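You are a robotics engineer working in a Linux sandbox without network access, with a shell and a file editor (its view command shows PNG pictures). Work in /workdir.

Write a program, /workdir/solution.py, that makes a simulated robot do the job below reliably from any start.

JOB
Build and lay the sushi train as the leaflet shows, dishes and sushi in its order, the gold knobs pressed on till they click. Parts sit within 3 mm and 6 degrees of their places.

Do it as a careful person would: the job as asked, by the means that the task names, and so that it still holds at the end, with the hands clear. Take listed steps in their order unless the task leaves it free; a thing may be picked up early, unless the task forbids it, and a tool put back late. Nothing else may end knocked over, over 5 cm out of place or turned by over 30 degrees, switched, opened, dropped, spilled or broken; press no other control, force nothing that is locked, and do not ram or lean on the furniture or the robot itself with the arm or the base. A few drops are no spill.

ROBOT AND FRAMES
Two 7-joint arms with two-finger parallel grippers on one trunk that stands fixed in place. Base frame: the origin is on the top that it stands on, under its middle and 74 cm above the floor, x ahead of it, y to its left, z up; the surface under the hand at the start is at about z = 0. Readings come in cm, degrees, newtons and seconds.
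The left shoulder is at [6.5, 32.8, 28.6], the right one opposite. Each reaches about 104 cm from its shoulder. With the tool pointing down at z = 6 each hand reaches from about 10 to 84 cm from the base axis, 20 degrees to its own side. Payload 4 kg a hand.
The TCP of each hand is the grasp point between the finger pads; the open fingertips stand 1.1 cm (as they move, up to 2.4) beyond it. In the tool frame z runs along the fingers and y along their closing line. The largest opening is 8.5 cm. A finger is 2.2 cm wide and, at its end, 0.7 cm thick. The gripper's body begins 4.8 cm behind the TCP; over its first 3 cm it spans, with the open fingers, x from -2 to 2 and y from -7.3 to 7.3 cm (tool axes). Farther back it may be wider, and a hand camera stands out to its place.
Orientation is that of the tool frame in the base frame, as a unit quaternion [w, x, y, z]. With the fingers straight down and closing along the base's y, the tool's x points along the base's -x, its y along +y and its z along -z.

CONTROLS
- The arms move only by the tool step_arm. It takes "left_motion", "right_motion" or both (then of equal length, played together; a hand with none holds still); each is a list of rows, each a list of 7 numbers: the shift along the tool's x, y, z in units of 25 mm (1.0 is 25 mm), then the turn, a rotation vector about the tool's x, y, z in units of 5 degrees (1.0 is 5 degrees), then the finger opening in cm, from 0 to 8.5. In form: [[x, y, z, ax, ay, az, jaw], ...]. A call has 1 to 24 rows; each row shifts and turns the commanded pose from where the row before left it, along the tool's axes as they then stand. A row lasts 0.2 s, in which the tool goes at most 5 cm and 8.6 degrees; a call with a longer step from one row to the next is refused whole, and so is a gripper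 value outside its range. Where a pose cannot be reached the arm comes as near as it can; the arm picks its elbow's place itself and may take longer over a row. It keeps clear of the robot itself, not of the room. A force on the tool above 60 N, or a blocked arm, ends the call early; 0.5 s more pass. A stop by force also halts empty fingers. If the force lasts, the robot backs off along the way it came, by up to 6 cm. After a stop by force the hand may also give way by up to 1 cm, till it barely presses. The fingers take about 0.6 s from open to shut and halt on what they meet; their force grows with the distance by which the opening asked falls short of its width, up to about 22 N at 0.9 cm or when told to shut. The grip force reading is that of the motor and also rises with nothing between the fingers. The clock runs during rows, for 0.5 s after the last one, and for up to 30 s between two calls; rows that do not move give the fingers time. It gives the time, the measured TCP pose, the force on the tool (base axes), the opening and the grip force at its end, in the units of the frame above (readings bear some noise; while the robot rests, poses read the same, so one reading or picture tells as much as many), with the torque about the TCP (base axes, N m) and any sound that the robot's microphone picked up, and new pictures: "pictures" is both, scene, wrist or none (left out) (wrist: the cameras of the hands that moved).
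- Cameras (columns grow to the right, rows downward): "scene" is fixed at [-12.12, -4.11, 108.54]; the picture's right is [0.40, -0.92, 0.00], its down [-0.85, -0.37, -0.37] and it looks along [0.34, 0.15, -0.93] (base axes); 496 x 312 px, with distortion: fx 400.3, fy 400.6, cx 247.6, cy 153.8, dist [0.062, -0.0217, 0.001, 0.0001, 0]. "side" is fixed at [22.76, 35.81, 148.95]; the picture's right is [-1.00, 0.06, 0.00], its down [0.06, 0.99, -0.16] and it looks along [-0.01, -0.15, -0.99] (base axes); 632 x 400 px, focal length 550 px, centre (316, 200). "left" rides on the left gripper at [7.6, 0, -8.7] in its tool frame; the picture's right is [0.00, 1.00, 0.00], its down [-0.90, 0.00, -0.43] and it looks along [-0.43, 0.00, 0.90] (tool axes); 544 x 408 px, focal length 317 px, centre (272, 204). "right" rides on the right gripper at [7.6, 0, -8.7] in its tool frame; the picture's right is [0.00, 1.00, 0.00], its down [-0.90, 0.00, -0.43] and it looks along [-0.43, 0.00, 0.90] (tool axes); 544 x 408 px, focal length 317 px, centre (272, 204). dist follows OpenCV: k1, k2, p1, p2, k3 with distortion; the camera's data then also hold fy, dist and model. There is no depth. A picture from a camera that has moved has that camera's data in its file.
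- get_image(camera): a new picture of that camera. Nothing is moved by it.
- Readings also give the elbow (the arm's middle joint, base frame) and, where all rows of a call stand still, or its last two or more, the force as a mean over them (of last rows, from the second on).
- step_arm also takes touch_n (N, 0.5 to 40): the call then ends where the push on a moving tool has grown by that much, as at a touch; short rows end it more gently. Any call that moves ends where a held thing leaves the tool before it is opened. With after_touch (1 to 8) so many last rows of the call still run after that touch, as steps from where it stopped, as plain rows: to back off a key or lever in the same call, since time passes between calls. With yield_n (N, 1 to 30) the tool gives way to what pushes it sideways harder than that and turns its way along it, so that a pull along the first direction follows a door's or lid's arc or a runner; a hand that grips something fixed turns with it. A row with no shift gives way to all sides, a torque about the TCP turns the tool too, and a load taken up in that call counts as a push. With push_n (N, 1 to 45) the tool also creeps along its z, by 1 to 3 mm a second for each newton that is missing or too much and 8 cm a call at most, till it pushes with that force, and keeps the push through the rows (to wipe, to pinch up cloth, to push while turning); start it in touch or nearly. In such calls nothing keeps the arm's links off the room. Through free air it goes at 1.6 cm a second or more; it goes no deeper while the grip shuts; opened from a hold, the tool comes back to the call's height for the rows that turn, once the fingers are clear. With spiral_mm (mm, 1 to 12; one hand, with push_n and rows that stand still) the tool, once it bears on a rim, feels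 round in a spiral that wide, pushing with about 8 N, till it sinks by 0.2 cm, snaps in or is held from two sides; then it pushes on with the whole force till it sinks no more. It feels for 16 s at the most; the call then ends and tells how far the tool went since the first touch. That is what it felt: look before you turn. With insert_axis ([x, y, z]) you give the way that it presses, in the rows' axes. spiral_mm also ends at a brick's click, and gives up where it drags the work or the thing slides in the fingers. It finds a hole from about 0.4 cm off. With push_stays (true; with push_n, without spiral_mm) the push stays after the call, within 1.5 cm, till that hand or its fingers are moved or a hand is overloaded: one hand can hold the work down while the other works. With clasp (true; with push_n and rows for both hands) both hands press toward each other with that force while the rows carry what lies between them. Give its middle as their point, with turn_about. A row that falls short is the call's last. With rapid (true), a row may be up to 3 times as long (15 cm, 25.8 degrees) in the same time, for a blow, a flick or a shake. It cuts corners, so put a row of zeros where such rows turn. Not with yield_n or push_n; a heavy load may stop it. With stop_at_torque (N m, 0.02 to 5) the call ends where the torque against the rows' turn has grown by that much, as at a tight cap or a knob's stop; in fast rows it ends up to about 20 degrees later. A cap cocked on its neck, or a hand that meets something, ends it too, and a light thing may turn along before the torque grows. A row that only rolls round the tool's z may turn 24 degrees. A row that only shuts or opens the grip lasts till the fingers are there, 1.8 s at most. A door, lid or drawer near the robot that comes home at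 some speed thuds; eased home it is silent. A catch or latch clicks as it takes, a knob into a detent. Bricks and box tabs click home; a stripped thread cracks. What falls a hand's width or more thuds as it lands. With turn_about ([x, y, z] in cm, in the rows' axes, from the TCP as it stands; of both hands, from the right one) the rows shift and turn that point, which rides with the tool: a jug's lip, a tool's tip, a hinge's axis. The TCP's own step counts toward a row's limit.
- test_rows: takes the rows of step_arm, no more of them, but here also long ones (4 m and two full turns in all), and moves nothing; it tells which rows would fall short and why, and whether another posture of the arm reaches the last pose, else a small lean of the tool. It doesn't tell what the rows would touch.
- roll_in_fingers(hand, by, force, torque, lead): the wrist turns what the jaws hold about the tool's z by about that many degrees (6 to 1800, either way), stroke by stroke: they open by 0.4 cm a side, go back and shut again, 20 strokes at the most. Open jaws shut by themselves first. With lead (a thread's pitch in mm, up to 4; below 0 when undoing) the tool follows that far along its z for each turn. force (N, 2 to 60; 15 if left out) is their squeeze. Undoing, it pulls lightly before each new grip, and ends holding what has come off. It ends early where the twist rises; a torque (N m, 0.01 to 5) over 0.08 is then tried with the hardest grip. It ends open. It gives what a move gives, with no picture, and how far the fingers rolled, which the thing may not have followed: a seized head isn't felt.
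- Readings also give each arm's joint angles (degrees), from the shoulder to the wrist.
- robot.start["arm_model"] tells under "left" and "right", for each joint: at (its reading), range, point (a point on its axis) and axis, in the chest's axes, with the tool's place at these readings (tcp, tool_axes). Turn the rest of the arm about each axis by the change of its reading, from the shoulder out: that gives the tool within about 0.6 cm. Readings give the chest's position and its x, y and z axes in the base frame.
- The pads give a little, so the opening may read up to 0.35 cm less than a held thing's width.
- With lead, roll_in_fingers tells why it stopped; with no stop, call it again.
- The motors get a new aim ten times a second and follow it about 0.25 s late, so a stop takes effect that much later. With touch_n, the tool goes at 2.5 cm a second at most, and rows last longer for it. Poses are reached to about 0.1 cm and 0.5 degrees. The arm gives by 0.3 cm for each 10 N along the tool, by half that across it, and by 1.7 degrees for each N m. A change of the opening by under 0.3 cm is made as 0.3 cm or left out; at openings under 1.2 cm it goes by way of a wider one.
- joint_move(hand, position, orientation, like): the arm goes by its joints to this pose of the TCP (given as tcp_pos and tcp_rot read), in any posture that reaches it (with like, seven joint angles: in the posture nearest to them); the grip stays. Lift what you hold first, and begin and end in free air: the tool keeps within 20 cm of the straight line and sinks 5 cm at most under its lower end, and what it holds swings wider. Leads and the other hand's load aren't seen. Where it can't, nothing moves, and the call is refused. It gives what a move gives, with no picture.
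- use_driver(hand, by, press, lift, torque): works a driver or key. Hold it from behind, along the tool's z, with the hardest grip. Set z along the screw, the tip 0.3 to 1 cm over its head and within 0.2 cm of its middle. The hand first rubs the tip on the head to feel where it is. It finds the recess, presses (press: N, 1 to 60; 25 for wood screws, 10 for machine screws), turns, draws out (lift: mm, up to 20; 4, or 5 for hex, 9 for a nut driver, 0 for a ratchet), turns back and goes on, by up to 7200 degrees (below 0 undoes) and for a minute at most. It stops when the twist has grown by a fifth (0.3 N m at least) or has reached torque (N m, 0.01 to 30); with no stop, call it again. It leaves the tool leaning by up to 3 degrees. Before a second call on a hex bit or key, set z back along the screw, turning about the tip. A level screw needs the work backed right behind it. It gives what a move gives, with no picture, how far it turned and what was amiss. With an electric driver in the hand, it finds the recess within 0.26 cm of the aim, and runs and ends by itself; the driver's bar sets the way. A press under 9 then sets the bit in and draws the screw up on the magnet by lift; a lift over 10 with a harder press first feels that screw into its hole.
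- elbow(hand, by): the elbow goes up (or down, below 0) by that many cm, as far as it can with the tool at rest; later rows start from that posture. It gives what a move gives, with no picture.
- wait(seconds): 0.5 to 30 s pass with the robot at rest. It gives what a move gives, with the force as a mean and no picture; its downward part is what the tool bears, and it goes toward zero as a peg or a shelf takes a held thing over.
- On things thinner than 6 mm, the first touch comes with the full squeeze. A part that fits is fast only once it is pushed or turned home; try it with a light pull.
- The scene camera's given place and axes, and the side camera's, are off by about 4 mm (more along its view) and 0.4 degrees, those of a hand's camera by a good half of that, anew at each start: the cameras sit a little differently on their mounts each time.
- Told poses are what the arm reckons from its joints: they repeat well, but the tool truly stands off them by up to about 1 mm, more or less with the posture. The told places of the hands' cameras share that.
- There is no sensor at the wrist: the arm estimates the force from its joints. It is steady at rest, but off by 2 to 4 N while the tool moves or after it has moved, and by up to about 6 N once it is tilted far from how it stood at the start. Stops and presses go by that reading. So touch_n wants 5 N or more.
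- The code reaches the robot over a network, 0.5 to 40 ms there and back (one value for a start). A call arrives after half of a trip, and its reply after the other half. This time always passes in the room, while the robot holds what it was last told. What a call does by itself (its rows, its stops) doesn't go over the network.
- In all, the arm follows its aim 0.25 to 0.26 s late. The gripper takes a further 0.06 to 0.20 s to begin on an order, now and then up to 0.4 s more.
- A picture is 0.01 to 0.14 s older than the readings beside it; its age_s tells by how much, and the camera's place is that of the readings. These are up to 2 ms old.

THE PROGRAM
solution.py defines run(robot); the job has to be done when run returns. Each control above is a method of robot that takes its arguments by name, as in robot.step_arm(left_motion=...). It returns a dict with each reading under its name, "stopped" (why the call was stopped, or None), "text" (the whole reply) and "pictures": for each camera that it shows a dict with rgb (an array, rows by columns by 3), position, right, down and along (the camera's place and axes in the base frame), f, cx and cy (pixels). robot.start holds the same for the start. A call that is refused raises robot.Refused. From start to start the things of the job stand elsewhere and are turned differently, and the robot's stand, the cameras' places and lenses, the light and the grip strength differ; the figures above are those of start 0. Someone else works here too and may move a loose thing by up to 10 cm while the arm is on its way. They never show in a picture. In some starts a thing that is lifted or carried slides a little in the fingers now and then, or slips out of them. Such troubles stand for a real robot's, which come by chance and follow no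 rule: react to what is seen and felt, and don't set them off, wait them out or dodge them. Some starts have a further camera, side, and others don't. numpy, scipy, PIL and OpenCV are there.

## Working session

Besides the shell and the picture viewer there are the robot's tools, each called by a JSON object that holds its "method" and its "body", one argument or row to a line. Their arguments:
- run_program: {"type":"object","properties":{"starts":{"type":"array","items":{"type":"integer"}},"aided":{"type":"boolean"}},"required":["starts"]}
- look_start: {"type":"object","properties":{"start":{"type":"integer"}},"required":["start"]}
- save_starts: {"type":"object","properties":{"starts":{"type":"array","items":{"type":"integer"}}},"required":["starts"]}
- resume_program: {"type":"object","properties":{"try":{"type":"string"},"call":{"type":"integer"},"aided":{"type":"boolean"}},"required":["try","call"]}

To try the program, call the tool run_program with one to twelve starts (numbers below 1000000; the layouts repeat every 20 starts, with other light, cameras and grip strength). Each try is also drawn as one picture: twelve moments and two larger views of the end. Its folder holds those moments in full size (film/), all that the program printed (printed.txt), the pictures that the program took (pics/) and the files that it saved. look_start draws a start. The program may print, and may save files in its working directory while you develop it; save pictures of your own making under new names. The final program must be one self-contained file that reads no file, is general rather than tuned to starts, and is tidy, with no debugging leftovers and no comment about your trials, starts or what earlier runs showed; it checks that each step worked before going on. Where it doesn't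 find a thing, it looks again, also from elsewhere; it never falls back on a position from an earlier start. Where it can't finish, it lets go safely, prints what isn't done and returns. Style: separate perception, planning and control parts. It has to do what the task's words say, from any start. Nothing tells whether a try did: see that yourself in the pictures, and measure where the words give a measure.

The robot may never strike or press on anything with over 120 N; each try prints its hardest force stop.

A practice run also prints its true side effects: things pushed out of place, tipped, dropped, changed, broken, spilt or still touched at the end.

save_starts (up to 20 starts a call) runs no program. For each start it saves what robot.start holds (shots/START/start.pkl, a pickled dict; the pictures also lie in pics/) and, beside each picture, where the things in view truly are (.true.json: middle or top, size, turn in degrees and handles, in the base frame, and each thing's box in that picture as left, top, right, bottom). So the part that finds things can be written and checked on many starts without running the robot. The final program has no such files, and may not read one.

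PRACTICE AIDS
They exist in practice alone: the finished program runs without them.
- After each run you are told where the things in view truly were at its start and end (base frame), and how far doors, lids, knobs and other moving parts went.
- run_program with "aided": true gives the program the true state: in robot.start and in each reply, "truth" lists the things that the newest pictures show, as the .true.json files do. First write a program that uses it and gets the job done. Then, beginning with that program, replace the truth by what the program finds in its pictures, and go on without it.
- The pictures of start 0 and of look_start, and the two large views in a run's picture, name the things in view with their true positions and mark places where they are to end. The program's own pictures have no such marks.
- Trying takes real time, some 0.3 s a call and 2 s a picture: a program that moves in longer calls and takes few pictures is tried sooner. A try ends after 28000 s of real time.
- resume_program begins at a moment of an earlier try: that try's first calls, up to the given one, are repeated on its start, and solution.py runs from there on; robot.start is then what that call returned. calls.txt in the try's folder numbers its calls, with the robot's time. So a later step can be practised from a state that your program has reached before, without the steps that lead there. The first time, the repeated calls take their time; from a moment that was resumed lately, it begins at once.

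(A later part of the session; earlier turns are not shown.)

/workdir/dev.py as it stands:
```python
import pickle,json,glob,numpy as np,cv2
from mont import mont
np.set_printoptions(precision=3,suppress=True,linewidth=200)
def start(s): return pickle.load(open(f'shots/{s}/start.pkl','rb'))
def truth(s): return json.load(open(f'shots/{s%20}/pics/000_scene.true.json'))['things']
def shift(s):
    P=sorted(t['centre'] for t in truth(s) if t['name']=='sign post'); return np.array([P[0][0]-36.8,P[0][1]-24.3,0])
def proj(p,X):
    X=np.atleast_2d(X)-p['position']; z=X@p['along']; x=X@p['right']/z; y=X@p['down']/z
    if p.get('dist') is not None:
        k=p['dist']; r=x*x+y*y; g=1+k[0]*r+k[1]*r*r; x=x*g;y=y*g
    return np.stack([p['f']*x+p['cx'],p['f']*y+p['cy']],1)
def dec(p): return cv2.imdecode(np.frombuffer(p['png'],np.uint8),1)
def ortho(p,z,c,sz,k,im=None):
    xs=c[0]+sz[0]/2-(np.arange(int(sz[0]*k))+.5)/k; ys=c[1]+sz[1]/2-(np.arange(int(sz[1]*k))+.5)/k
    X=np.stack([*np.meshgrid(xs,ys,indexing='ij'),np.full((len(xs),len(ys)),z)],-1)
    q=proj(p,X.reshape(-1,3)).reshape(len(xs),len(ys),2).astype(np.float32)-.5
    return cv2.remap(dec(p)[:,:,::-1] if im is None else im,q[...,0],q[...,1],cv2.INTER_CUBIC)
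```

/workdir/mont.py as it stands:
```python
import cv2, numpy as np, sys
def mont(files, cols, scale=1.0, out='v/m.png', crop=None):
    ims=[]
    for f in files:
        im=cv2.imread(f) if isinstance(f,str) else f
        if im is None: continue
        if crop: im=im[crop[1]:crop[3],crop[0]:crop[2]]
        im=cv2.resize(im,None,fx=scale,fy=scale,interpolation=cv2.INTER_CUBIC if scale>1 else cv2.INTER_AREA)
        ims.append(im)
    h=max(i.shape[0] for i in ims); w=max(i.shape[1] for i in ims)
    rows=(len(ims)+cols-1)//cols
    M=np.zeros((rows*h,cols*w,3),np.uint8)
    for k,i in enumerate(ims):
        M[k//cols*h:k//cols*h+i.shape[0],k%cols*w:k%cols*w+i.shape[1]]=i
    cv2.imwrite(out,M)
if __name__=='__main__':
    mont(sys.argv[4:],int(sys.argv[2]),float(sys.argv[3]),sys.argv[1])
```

```bash
cd /workdir && ls runs runs/* v | head -80; python3 -c "
from dev import *
L=pickle.load(open('runs/003_start0/log.pkl','rb'))
for i,p in enumerate(L): print(i,p.get('tag'),p['position'],p['along'])
mont([np.rot90(dec(p)[:,:,::-1],2).copy() for p in L[14:26]],4,0.9,'v/m.png')
for t in truth(0): print(t)
"
```

```text
runs:
002_start0
003_start0
004_start0
004_start13
004_start3

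runs/002_start0:
calls.txt
film
film.png
pics
printed.txt
solution.py

runs/003_start0:
calls.txt
film
film.png
log.pkl
pics
printed.txt
solution.py

runs/004_start0:
calls.txt
film
film.png
log.pkl
pics
printed.txt
solution.py

runs/004_start13:
calls.txt
film
film.png
log.pkl
pics
printed.txt
solution.py

runs/004_start3:
calls.txt
film
film.png
log.pkl
pics
printed.txt
solution.py

v:
m.png
m2.png
r0.png
s0.png
sc.png
sc2.png
0 base [32.7   4.95 35.88] [ 0.007 -0.001 -1.   ]
1 base [32.79  5.02 28.  ] [ 0.007 -0.001 -1.   ]
2 base [22.65  4.85 27.67] [ 0.427  0.009 -0.904]
3 base [28.1  10.96 23.15] [ 0.267 -0.004 -0.964]
4 base [28.11 -1.08 23.3 ] [ 0.267  0.003 -0.964]
5 base [15.89  5.04 22.79] [ 0.713 -0.005 -0.701]
6 base [28.4   0.53 29.02] [ 0.188  0.185 -0.965]
7 base [32.88 -2.02 31.05] [ 0.004  0.274 -0.962]
8 base [32.85  2.38 23.97] [-0.002  0.429 -0.903]
9 base [35.21  1.03 26.3 ] [-0.107  0.342 -0.934]
10 base [35.1   0.98 26.32] [-0.107  0.342 -0.934]
11 base [32.96 -5.33 27.63] [-0.002  0.432 -0.902]
12 base [22.64  4.96 27.64] [ 0.429 -0.003 -0.903]
13 base [28.44  9.45 29.14] [ 0.188 -0.188 -0.964]
14 part [ 37.63 -14.78  19.3 ] [ 0.012 -0.002 -1.   ]
15 part [ 25.65 -14.69  14.32] [ 0.711 -0.001 -0.704]
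16 part [ 38.58 -21.83  19.48] [ 0.004 -0.    -1.   ]
17 part [ 26.7  -21.8   14.34] [ 0.713 -0.001 -0.701]
18 part [ 45.75 -28.85  19.44] [ 0.007 -0.    -1.   ]
19 part [ 33.75 -28.55  14.35] [ 0.713  0.005 -0.701]
20 part [ 31.83 -26.19  19.38] [ 0.008 -0.001 -1.   ]
21 part [ 22.08 -26.1   15.94] [ 0.575 -0.001 -0.819]
22 part [ 18.01 -23.47  18.12] [-0.002  0.266 -0.964]
23 part [ 18.15 -25.25  17.63] [-0.009  0.365 -0.931]
24 part [17.39 -8.29 17.21] [-0.002  0.429 -0.903]
25 part [22.   -1.05 16.76] [ 0.     0.711 -0.704]
26 part [45.68  4.94 19.32] [ 0.004 -0.006 -1.   ]
27 part [45.71 -6.19 15.29] [ 0.01  0.65 -0.76]
28 finger [ 32.64 -29.42  28.04] [ 0.409  0.11  -0.906]
29 finger [ 32.55 -29.4   27.94] [ 0.414  0.093 -0.906]
30 finger [ 32.46 -29.53  27.99] [ 0.432  0.096 -0.897]
31 finger [ 32.35 -30.82  27.84] [ 0.434  0.075 -0.898]
32 finger [ 32.31 -30.91  27.81] [ 0.436  0.08  -0.897]
33 finger [ 32.27 -30.95  27.75] [ 0.437  0.082 -0.896]
34 finger [ 32.25 -30.98  27.81] [ 0.438  0.088 -0.894]
35 finger [ 32.18 -31.03  27.84] [ 0.439  0.093 -0.893]
36 finger [ 32.12 -31.03  27.81] [ 0.44   0.097 -0.893]
37 finger [ 32.05 -31.03  27.72] [ 0.441  0.098 -0.892]
38 finger [ 31.97 -31.06  27.72] [ 0.442  0.101 -0.891]
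{'name': 'mini soy flask', 'centre': [22.0, 12.5, 3.5], 'size': [2.0, 2.0, 3.6], 'yaw': 50.0, 'tilt': 0, 'foot_top_z': [1.7, 5.4], 'box': [239, 166, 246, 176]}
{'name': 'sign post', 'centre': [36.8, 40.5, 7.1], 'size': [1.0, 1.0, 10.8], 'yaw': -90.0, 'tilt': 0, 'foot_top_z': [1.7, 12.5], 'box': [170, 76, 179, 96]}
{'name': 'red post sleeve', 'centre': [40.2, 43.0, 3.2], 'size': [1.8, 1.7, 3.0], 'yaw': 179.0, 'tilt': 0, 'foot_top_z': [1.7, 4.7], 'box': [173, 77, 178, 88]}
{'name': 'sign post', 'centre': [36.8, 34.3, 7.1], 'size': [1.0, 1.0, 10.8], 'yaw': -90.0, 'tilt': 0, 'foot_top_z': [1.7, 12.5], 'box': [190, 84, 198, 103]}
{'name': 'red post sleeve', 'centre': [33.7, 44.8, 3.2], 'size': [1.8, 1.7, 3.0], 'yaw': 67.0, 'tilt': 0, 'foot_top_z': [1.7, 4.7], 'box': [156, 92, 164, 103]}
{'name': 'slip-on sushi sign', 'centre': [46.1, 43.0, 4.0], 'size': [17.2, 1.6, 4.6], 'yaw': -104.0, 'tilt': 0, 'foot_top_z': [1.7, 6.3], 'box': [160, 46, 206, 85]}
{'name': 'red footed dish', 'centre': [31.9, -26.0, 2.4], 'size': [3.6, 3.6, 1.3], 'yaw': 104.0, 'tilt': 0, 'foot_top_z': [1.7, 3.0], 'box': [379, 185, 393, 199]}
{'name': 'egg nigiri', 'centre': [38.8, -21.7, 2.5], 'size': [2.3, 1.3, 1.6], 'yaw': -145.0, 'tilt': 0, 'foot_top_z': [1.7, 3.3], 'box': [374, 160, 381, 169]}
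{'name': 'blue footed dish', 'centre': [17.5, -0.4, 1.1], 'size': [3.6, 3.6, 1.3], 'yaw': -70.0, 'tilt': 32, 'foot_top_z': [-0.7, 2.9], 'box': [273, 198, 285, 212]}
{'name': 'carrot nigiri', 'centre': [46.7, -7.0, 2.5], 'size': [2.3, 1.3, 1.6], 'yaw': 169.0, 'tilt': 0, 'foot_top_z': [1.7, 3.3], 'box': [333, 119, 340, 128]}
{'name': 'white footed dish', 'centre': [37.8, -14.7, 2.4], 'size': [3.6, 3.6, 1.3], 'yaw': -131.0, 'tilt': 0, 'foot_top_z': [1.7, 3.0], 'box': [346, 152, 359, 165]}
{'name': 'seaweed roll', 'centre': [48.4, -28.8, 2.5], 'size': [1.8, 1.8, 1.5], 'yaw': -65.0, 'tilt': 0, 'foot_top_z': [1.7, 3.2], 'box': [407, 142, 416, 149]}
{'name': 'green footed dish', 'centre': [24.3, -14.0, 2.4], 'size': [3.6, 3.6, 1.3], 'yaw': -7.0, 'tilt': 0, 'foot_top_z': [1.7, 3.0], 'box': [328, 193, 342, 207]}
{'name': 'beetroot nigiri', 'centre': [43.9, -16.0, 2.5], 'size': [2.3, 1.3, 1.6], 'yaw': -13.0, 'tilt': 0, 'foot_top_z': [1.7, 3.3], 'box': [359, 138, 367, 147]}
{'name': 'black footed dish', 'centre': [18.1, -18.9, 1.7], 'size': [3.6, 3.6, 1.3], 'yaw': -149.0, 'tilt': 70, 'foot_top_z': [-0.5, 3.9], 'box': [337, 224, 351, 236]}
{'name': 'cucumber nigiri', 'centre': [43.5, -28.9, 2.5], 'size': [2.3, 1.3, 1.6], 'yaw': 76.0, 'tilt': 0, 'foot_top_z': [1.7, 3.3], 'box': [403, 155, 412, 164]}
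```

View /workdir/start0/pics/000_side.png

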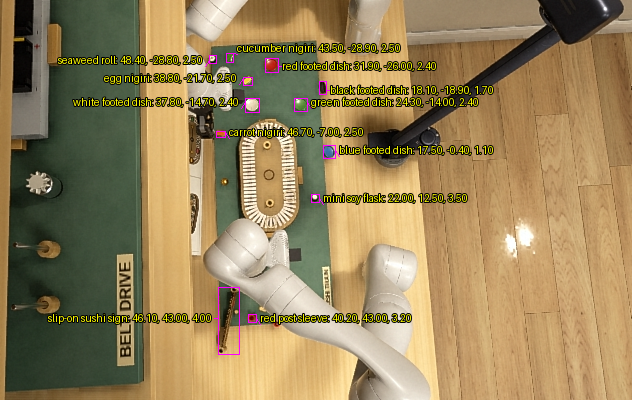

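View /workdir/v/m.png

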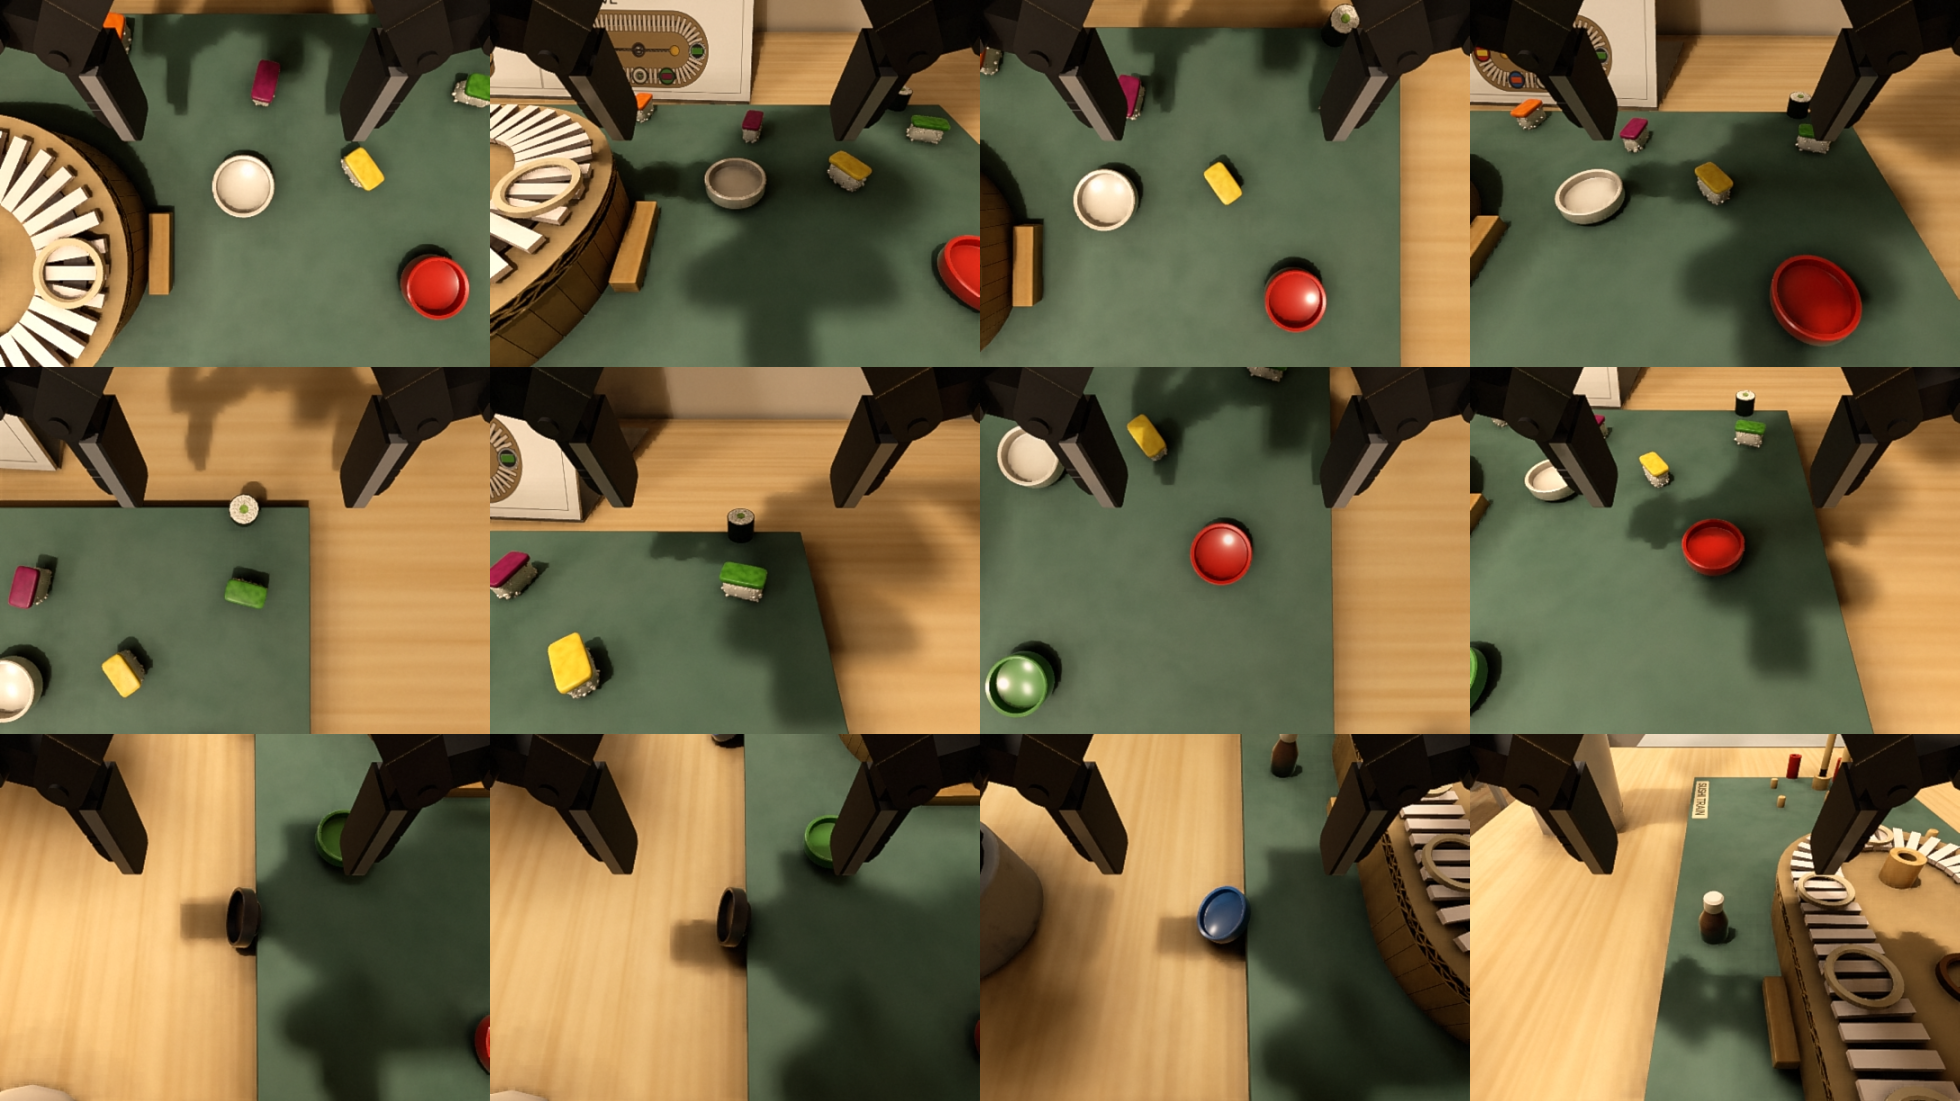

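```bash
cd /workdir && python3 -c "
from dev import *
L=pickle.load(open('runs/004_start3/log.pkl','rb'))
mont([np.rot90(dec(p)[:,:,::-1],0).copy() for p in L[:9]],3,1.0,'v/m2.png')
"; ls runs/002_start0/pics | head -30
```

```text
000_left.json
000_left.png
000_right.json
000_right.png
000_scene.json
000_scene.png
000_side.json
000_side.png
003_right.json
003_right.png
004_right.json
004_right.png
006_right.json
006_right.png
007_right.json
007_right.png
008_right.json
008_right.png
010_right.json
010_right.png
011_right.json
011_right.png
012_right.json
012_right.png
014_right.json
014_right.png
015_right.json
015_right.png
018_right.json
018_right.png
```

View /workdir/v/m2.png

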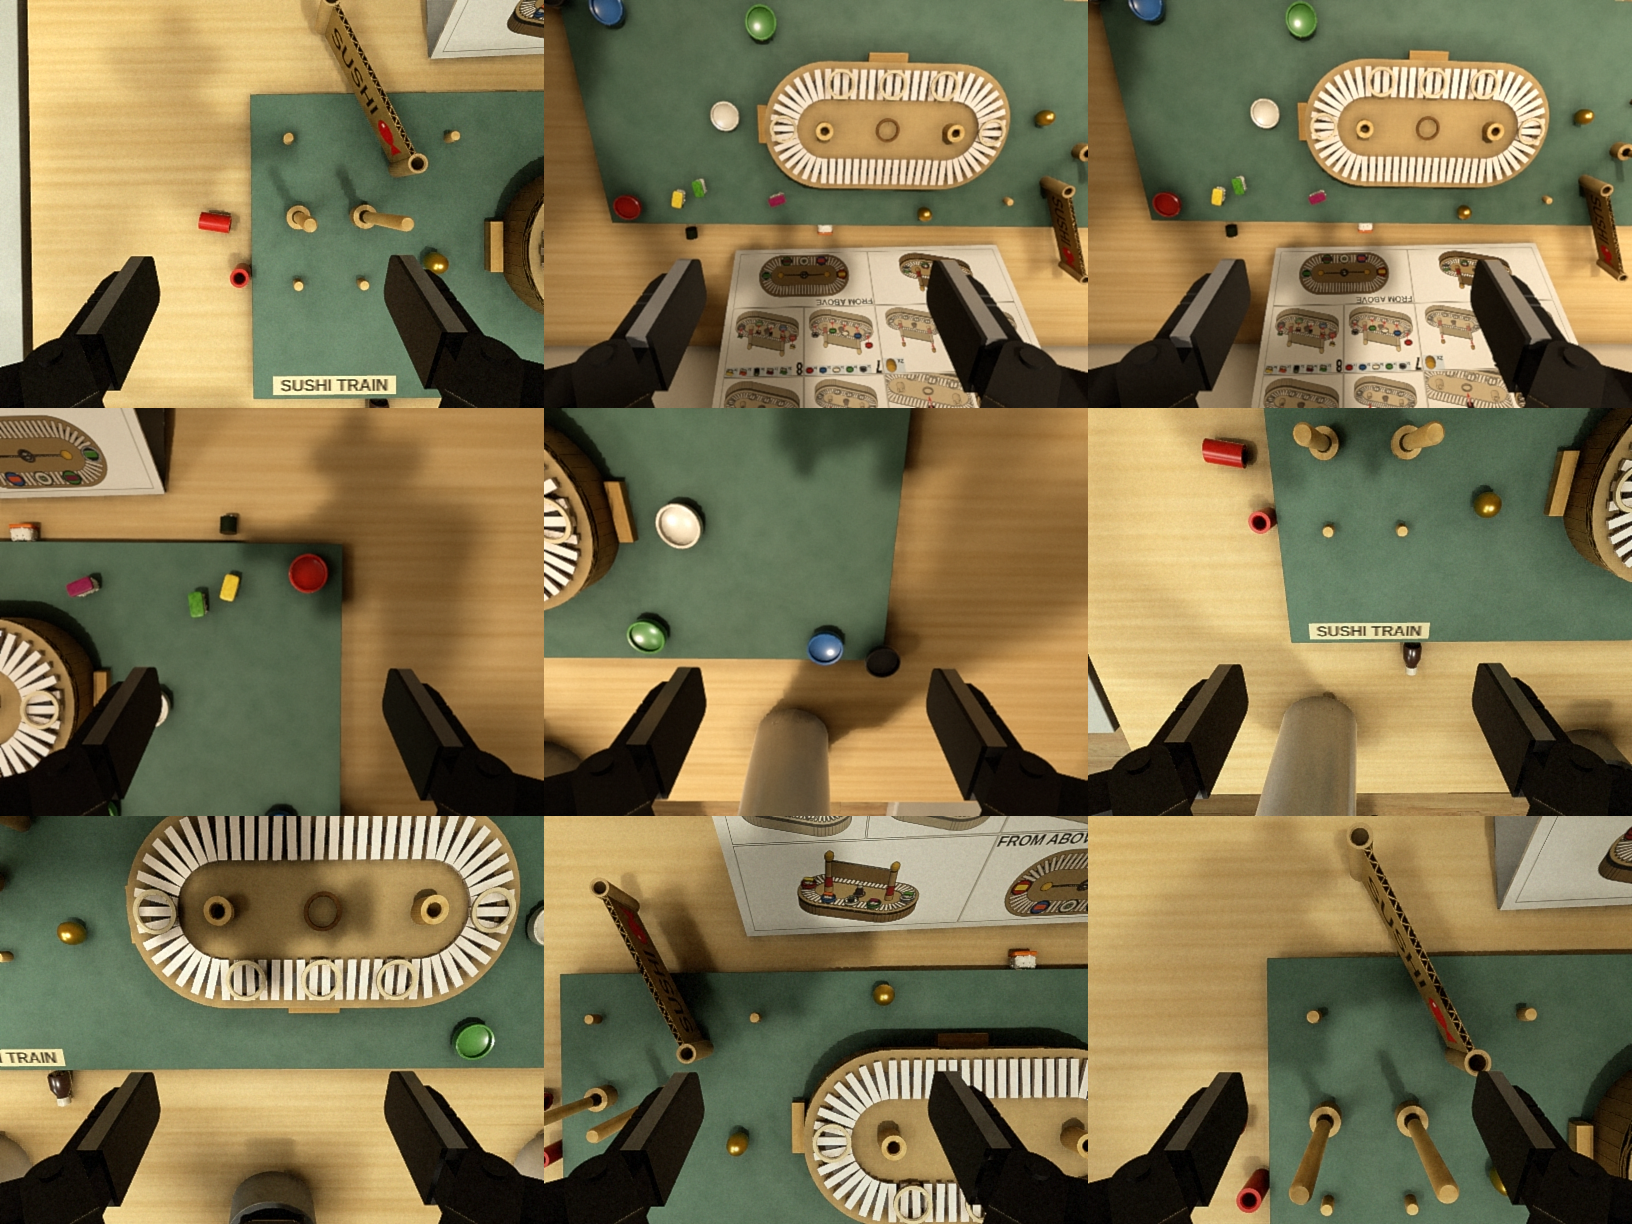

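```bash
cd /workdir && python3 -c "
from dev import *
# measure stops/holders/pegs heights from run 003/004 by ortho views
L=pickle.load(open('runs/004_start3/log.pkl','rb')); o=shift(3); c=np.array([33.8,-4])+o[:2]; print(c)
def site(p,uv,z):
    d=p['along']+p['right']*(uv[0]-p['cx'])/p['f']+p['down']*(uv[1]-p['cy'])/p['f']; X=p['position']+d*(z-p['position'][2])/d[2]; return X[:2]-c
ims=[]
for i,(x0,y0) in ((8,(60,180)),(8,(200,0)),(5,(80,0)),(7,(30,50))):
    ims.append(dec(L[i])[y0:y0+220,x0:x0+300,::-1])
mont(ims,2,3,'v/m.png')
for t in truth(3): print(t['name'],t['centre'],t['size'],t['yaw'],t['tilt'],t['foot_top_z'])
"
```

```text
[33.8 -4. ]
mini soy flask [16.3, 22.4, 1.0] [2.0, 2.0, 3.6] 91.0 90 [-0.2, 2.2]
sign post [36.8, 30.5, 7.1] [1.0, 1.0, 10.8] -90.0 0 [1.7, 12.5]
red post sleeve [31.1, 36.1, 1.5] [1.8, 1.7, 3.0] 169.0 0 [0.0, 3.0]
sign post [36.8, 24.3, 7.1] [1.0, 1.0, 10.8] -90.0 0 [1.7, 12.5]
red post sleeve [36.2, 38.7, 0.9] [1.8, 1.7, 3.0] 171.0 90 [-0.3, 2.0]
slip-on sushi sign [48.3, 24.3, 4.0] [17.2, 1.6, 4.6] -153.0 0 [1.7, 6.3]
red footed dish [45.7, -39.5, 2.4] [3.6, 3.6, 1.3] -102.0 0 [1.7, 3.0]
egg nigiri [44.3, -32.1, 2.5] [2.3, 1.3, 1.6] -15.0 0 [1.7, 3.3]
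blue footed dish [20.9, -36.9, 2.4] [3.6, 3.6, 1.3] 156.0 0 [1.7, 3.0]
carrot nigiri [49.8, -11.0, 0.6] [2.3, 1.3, 1.6] 91.0 90 [0.0, 1.3]
white footed dish [32.8, -24.5, 2.4] [3.6, 3.6, 1.3] -90.0 0 [1.7, 3.0]
seaweed roll [50.7, -31.7, 0.9] [1.8, 1.8, 1.5] -92.0 90 [-0.4, 2.1]
green footed dish [22.1, -19.4, 2.4] [3.6, 3.6, 1.3] 179.0 0 [1.7, 3.0]
beetroot nigiri [44.3, -18.1, 2.5] [2.3, 1.3, 1.6] -68.0 0 [1.7, 3.3]
black footed dish [19.3, -42.8, 2.4] [3.6, 3.6, 1.3] 100.0 0 [1.7, 3.0]
cucumber nigiri [42.7, -29.0, 2.5] [2.3, 1.3, 1.6] 8.0 0 [1.7, 3.3]
```

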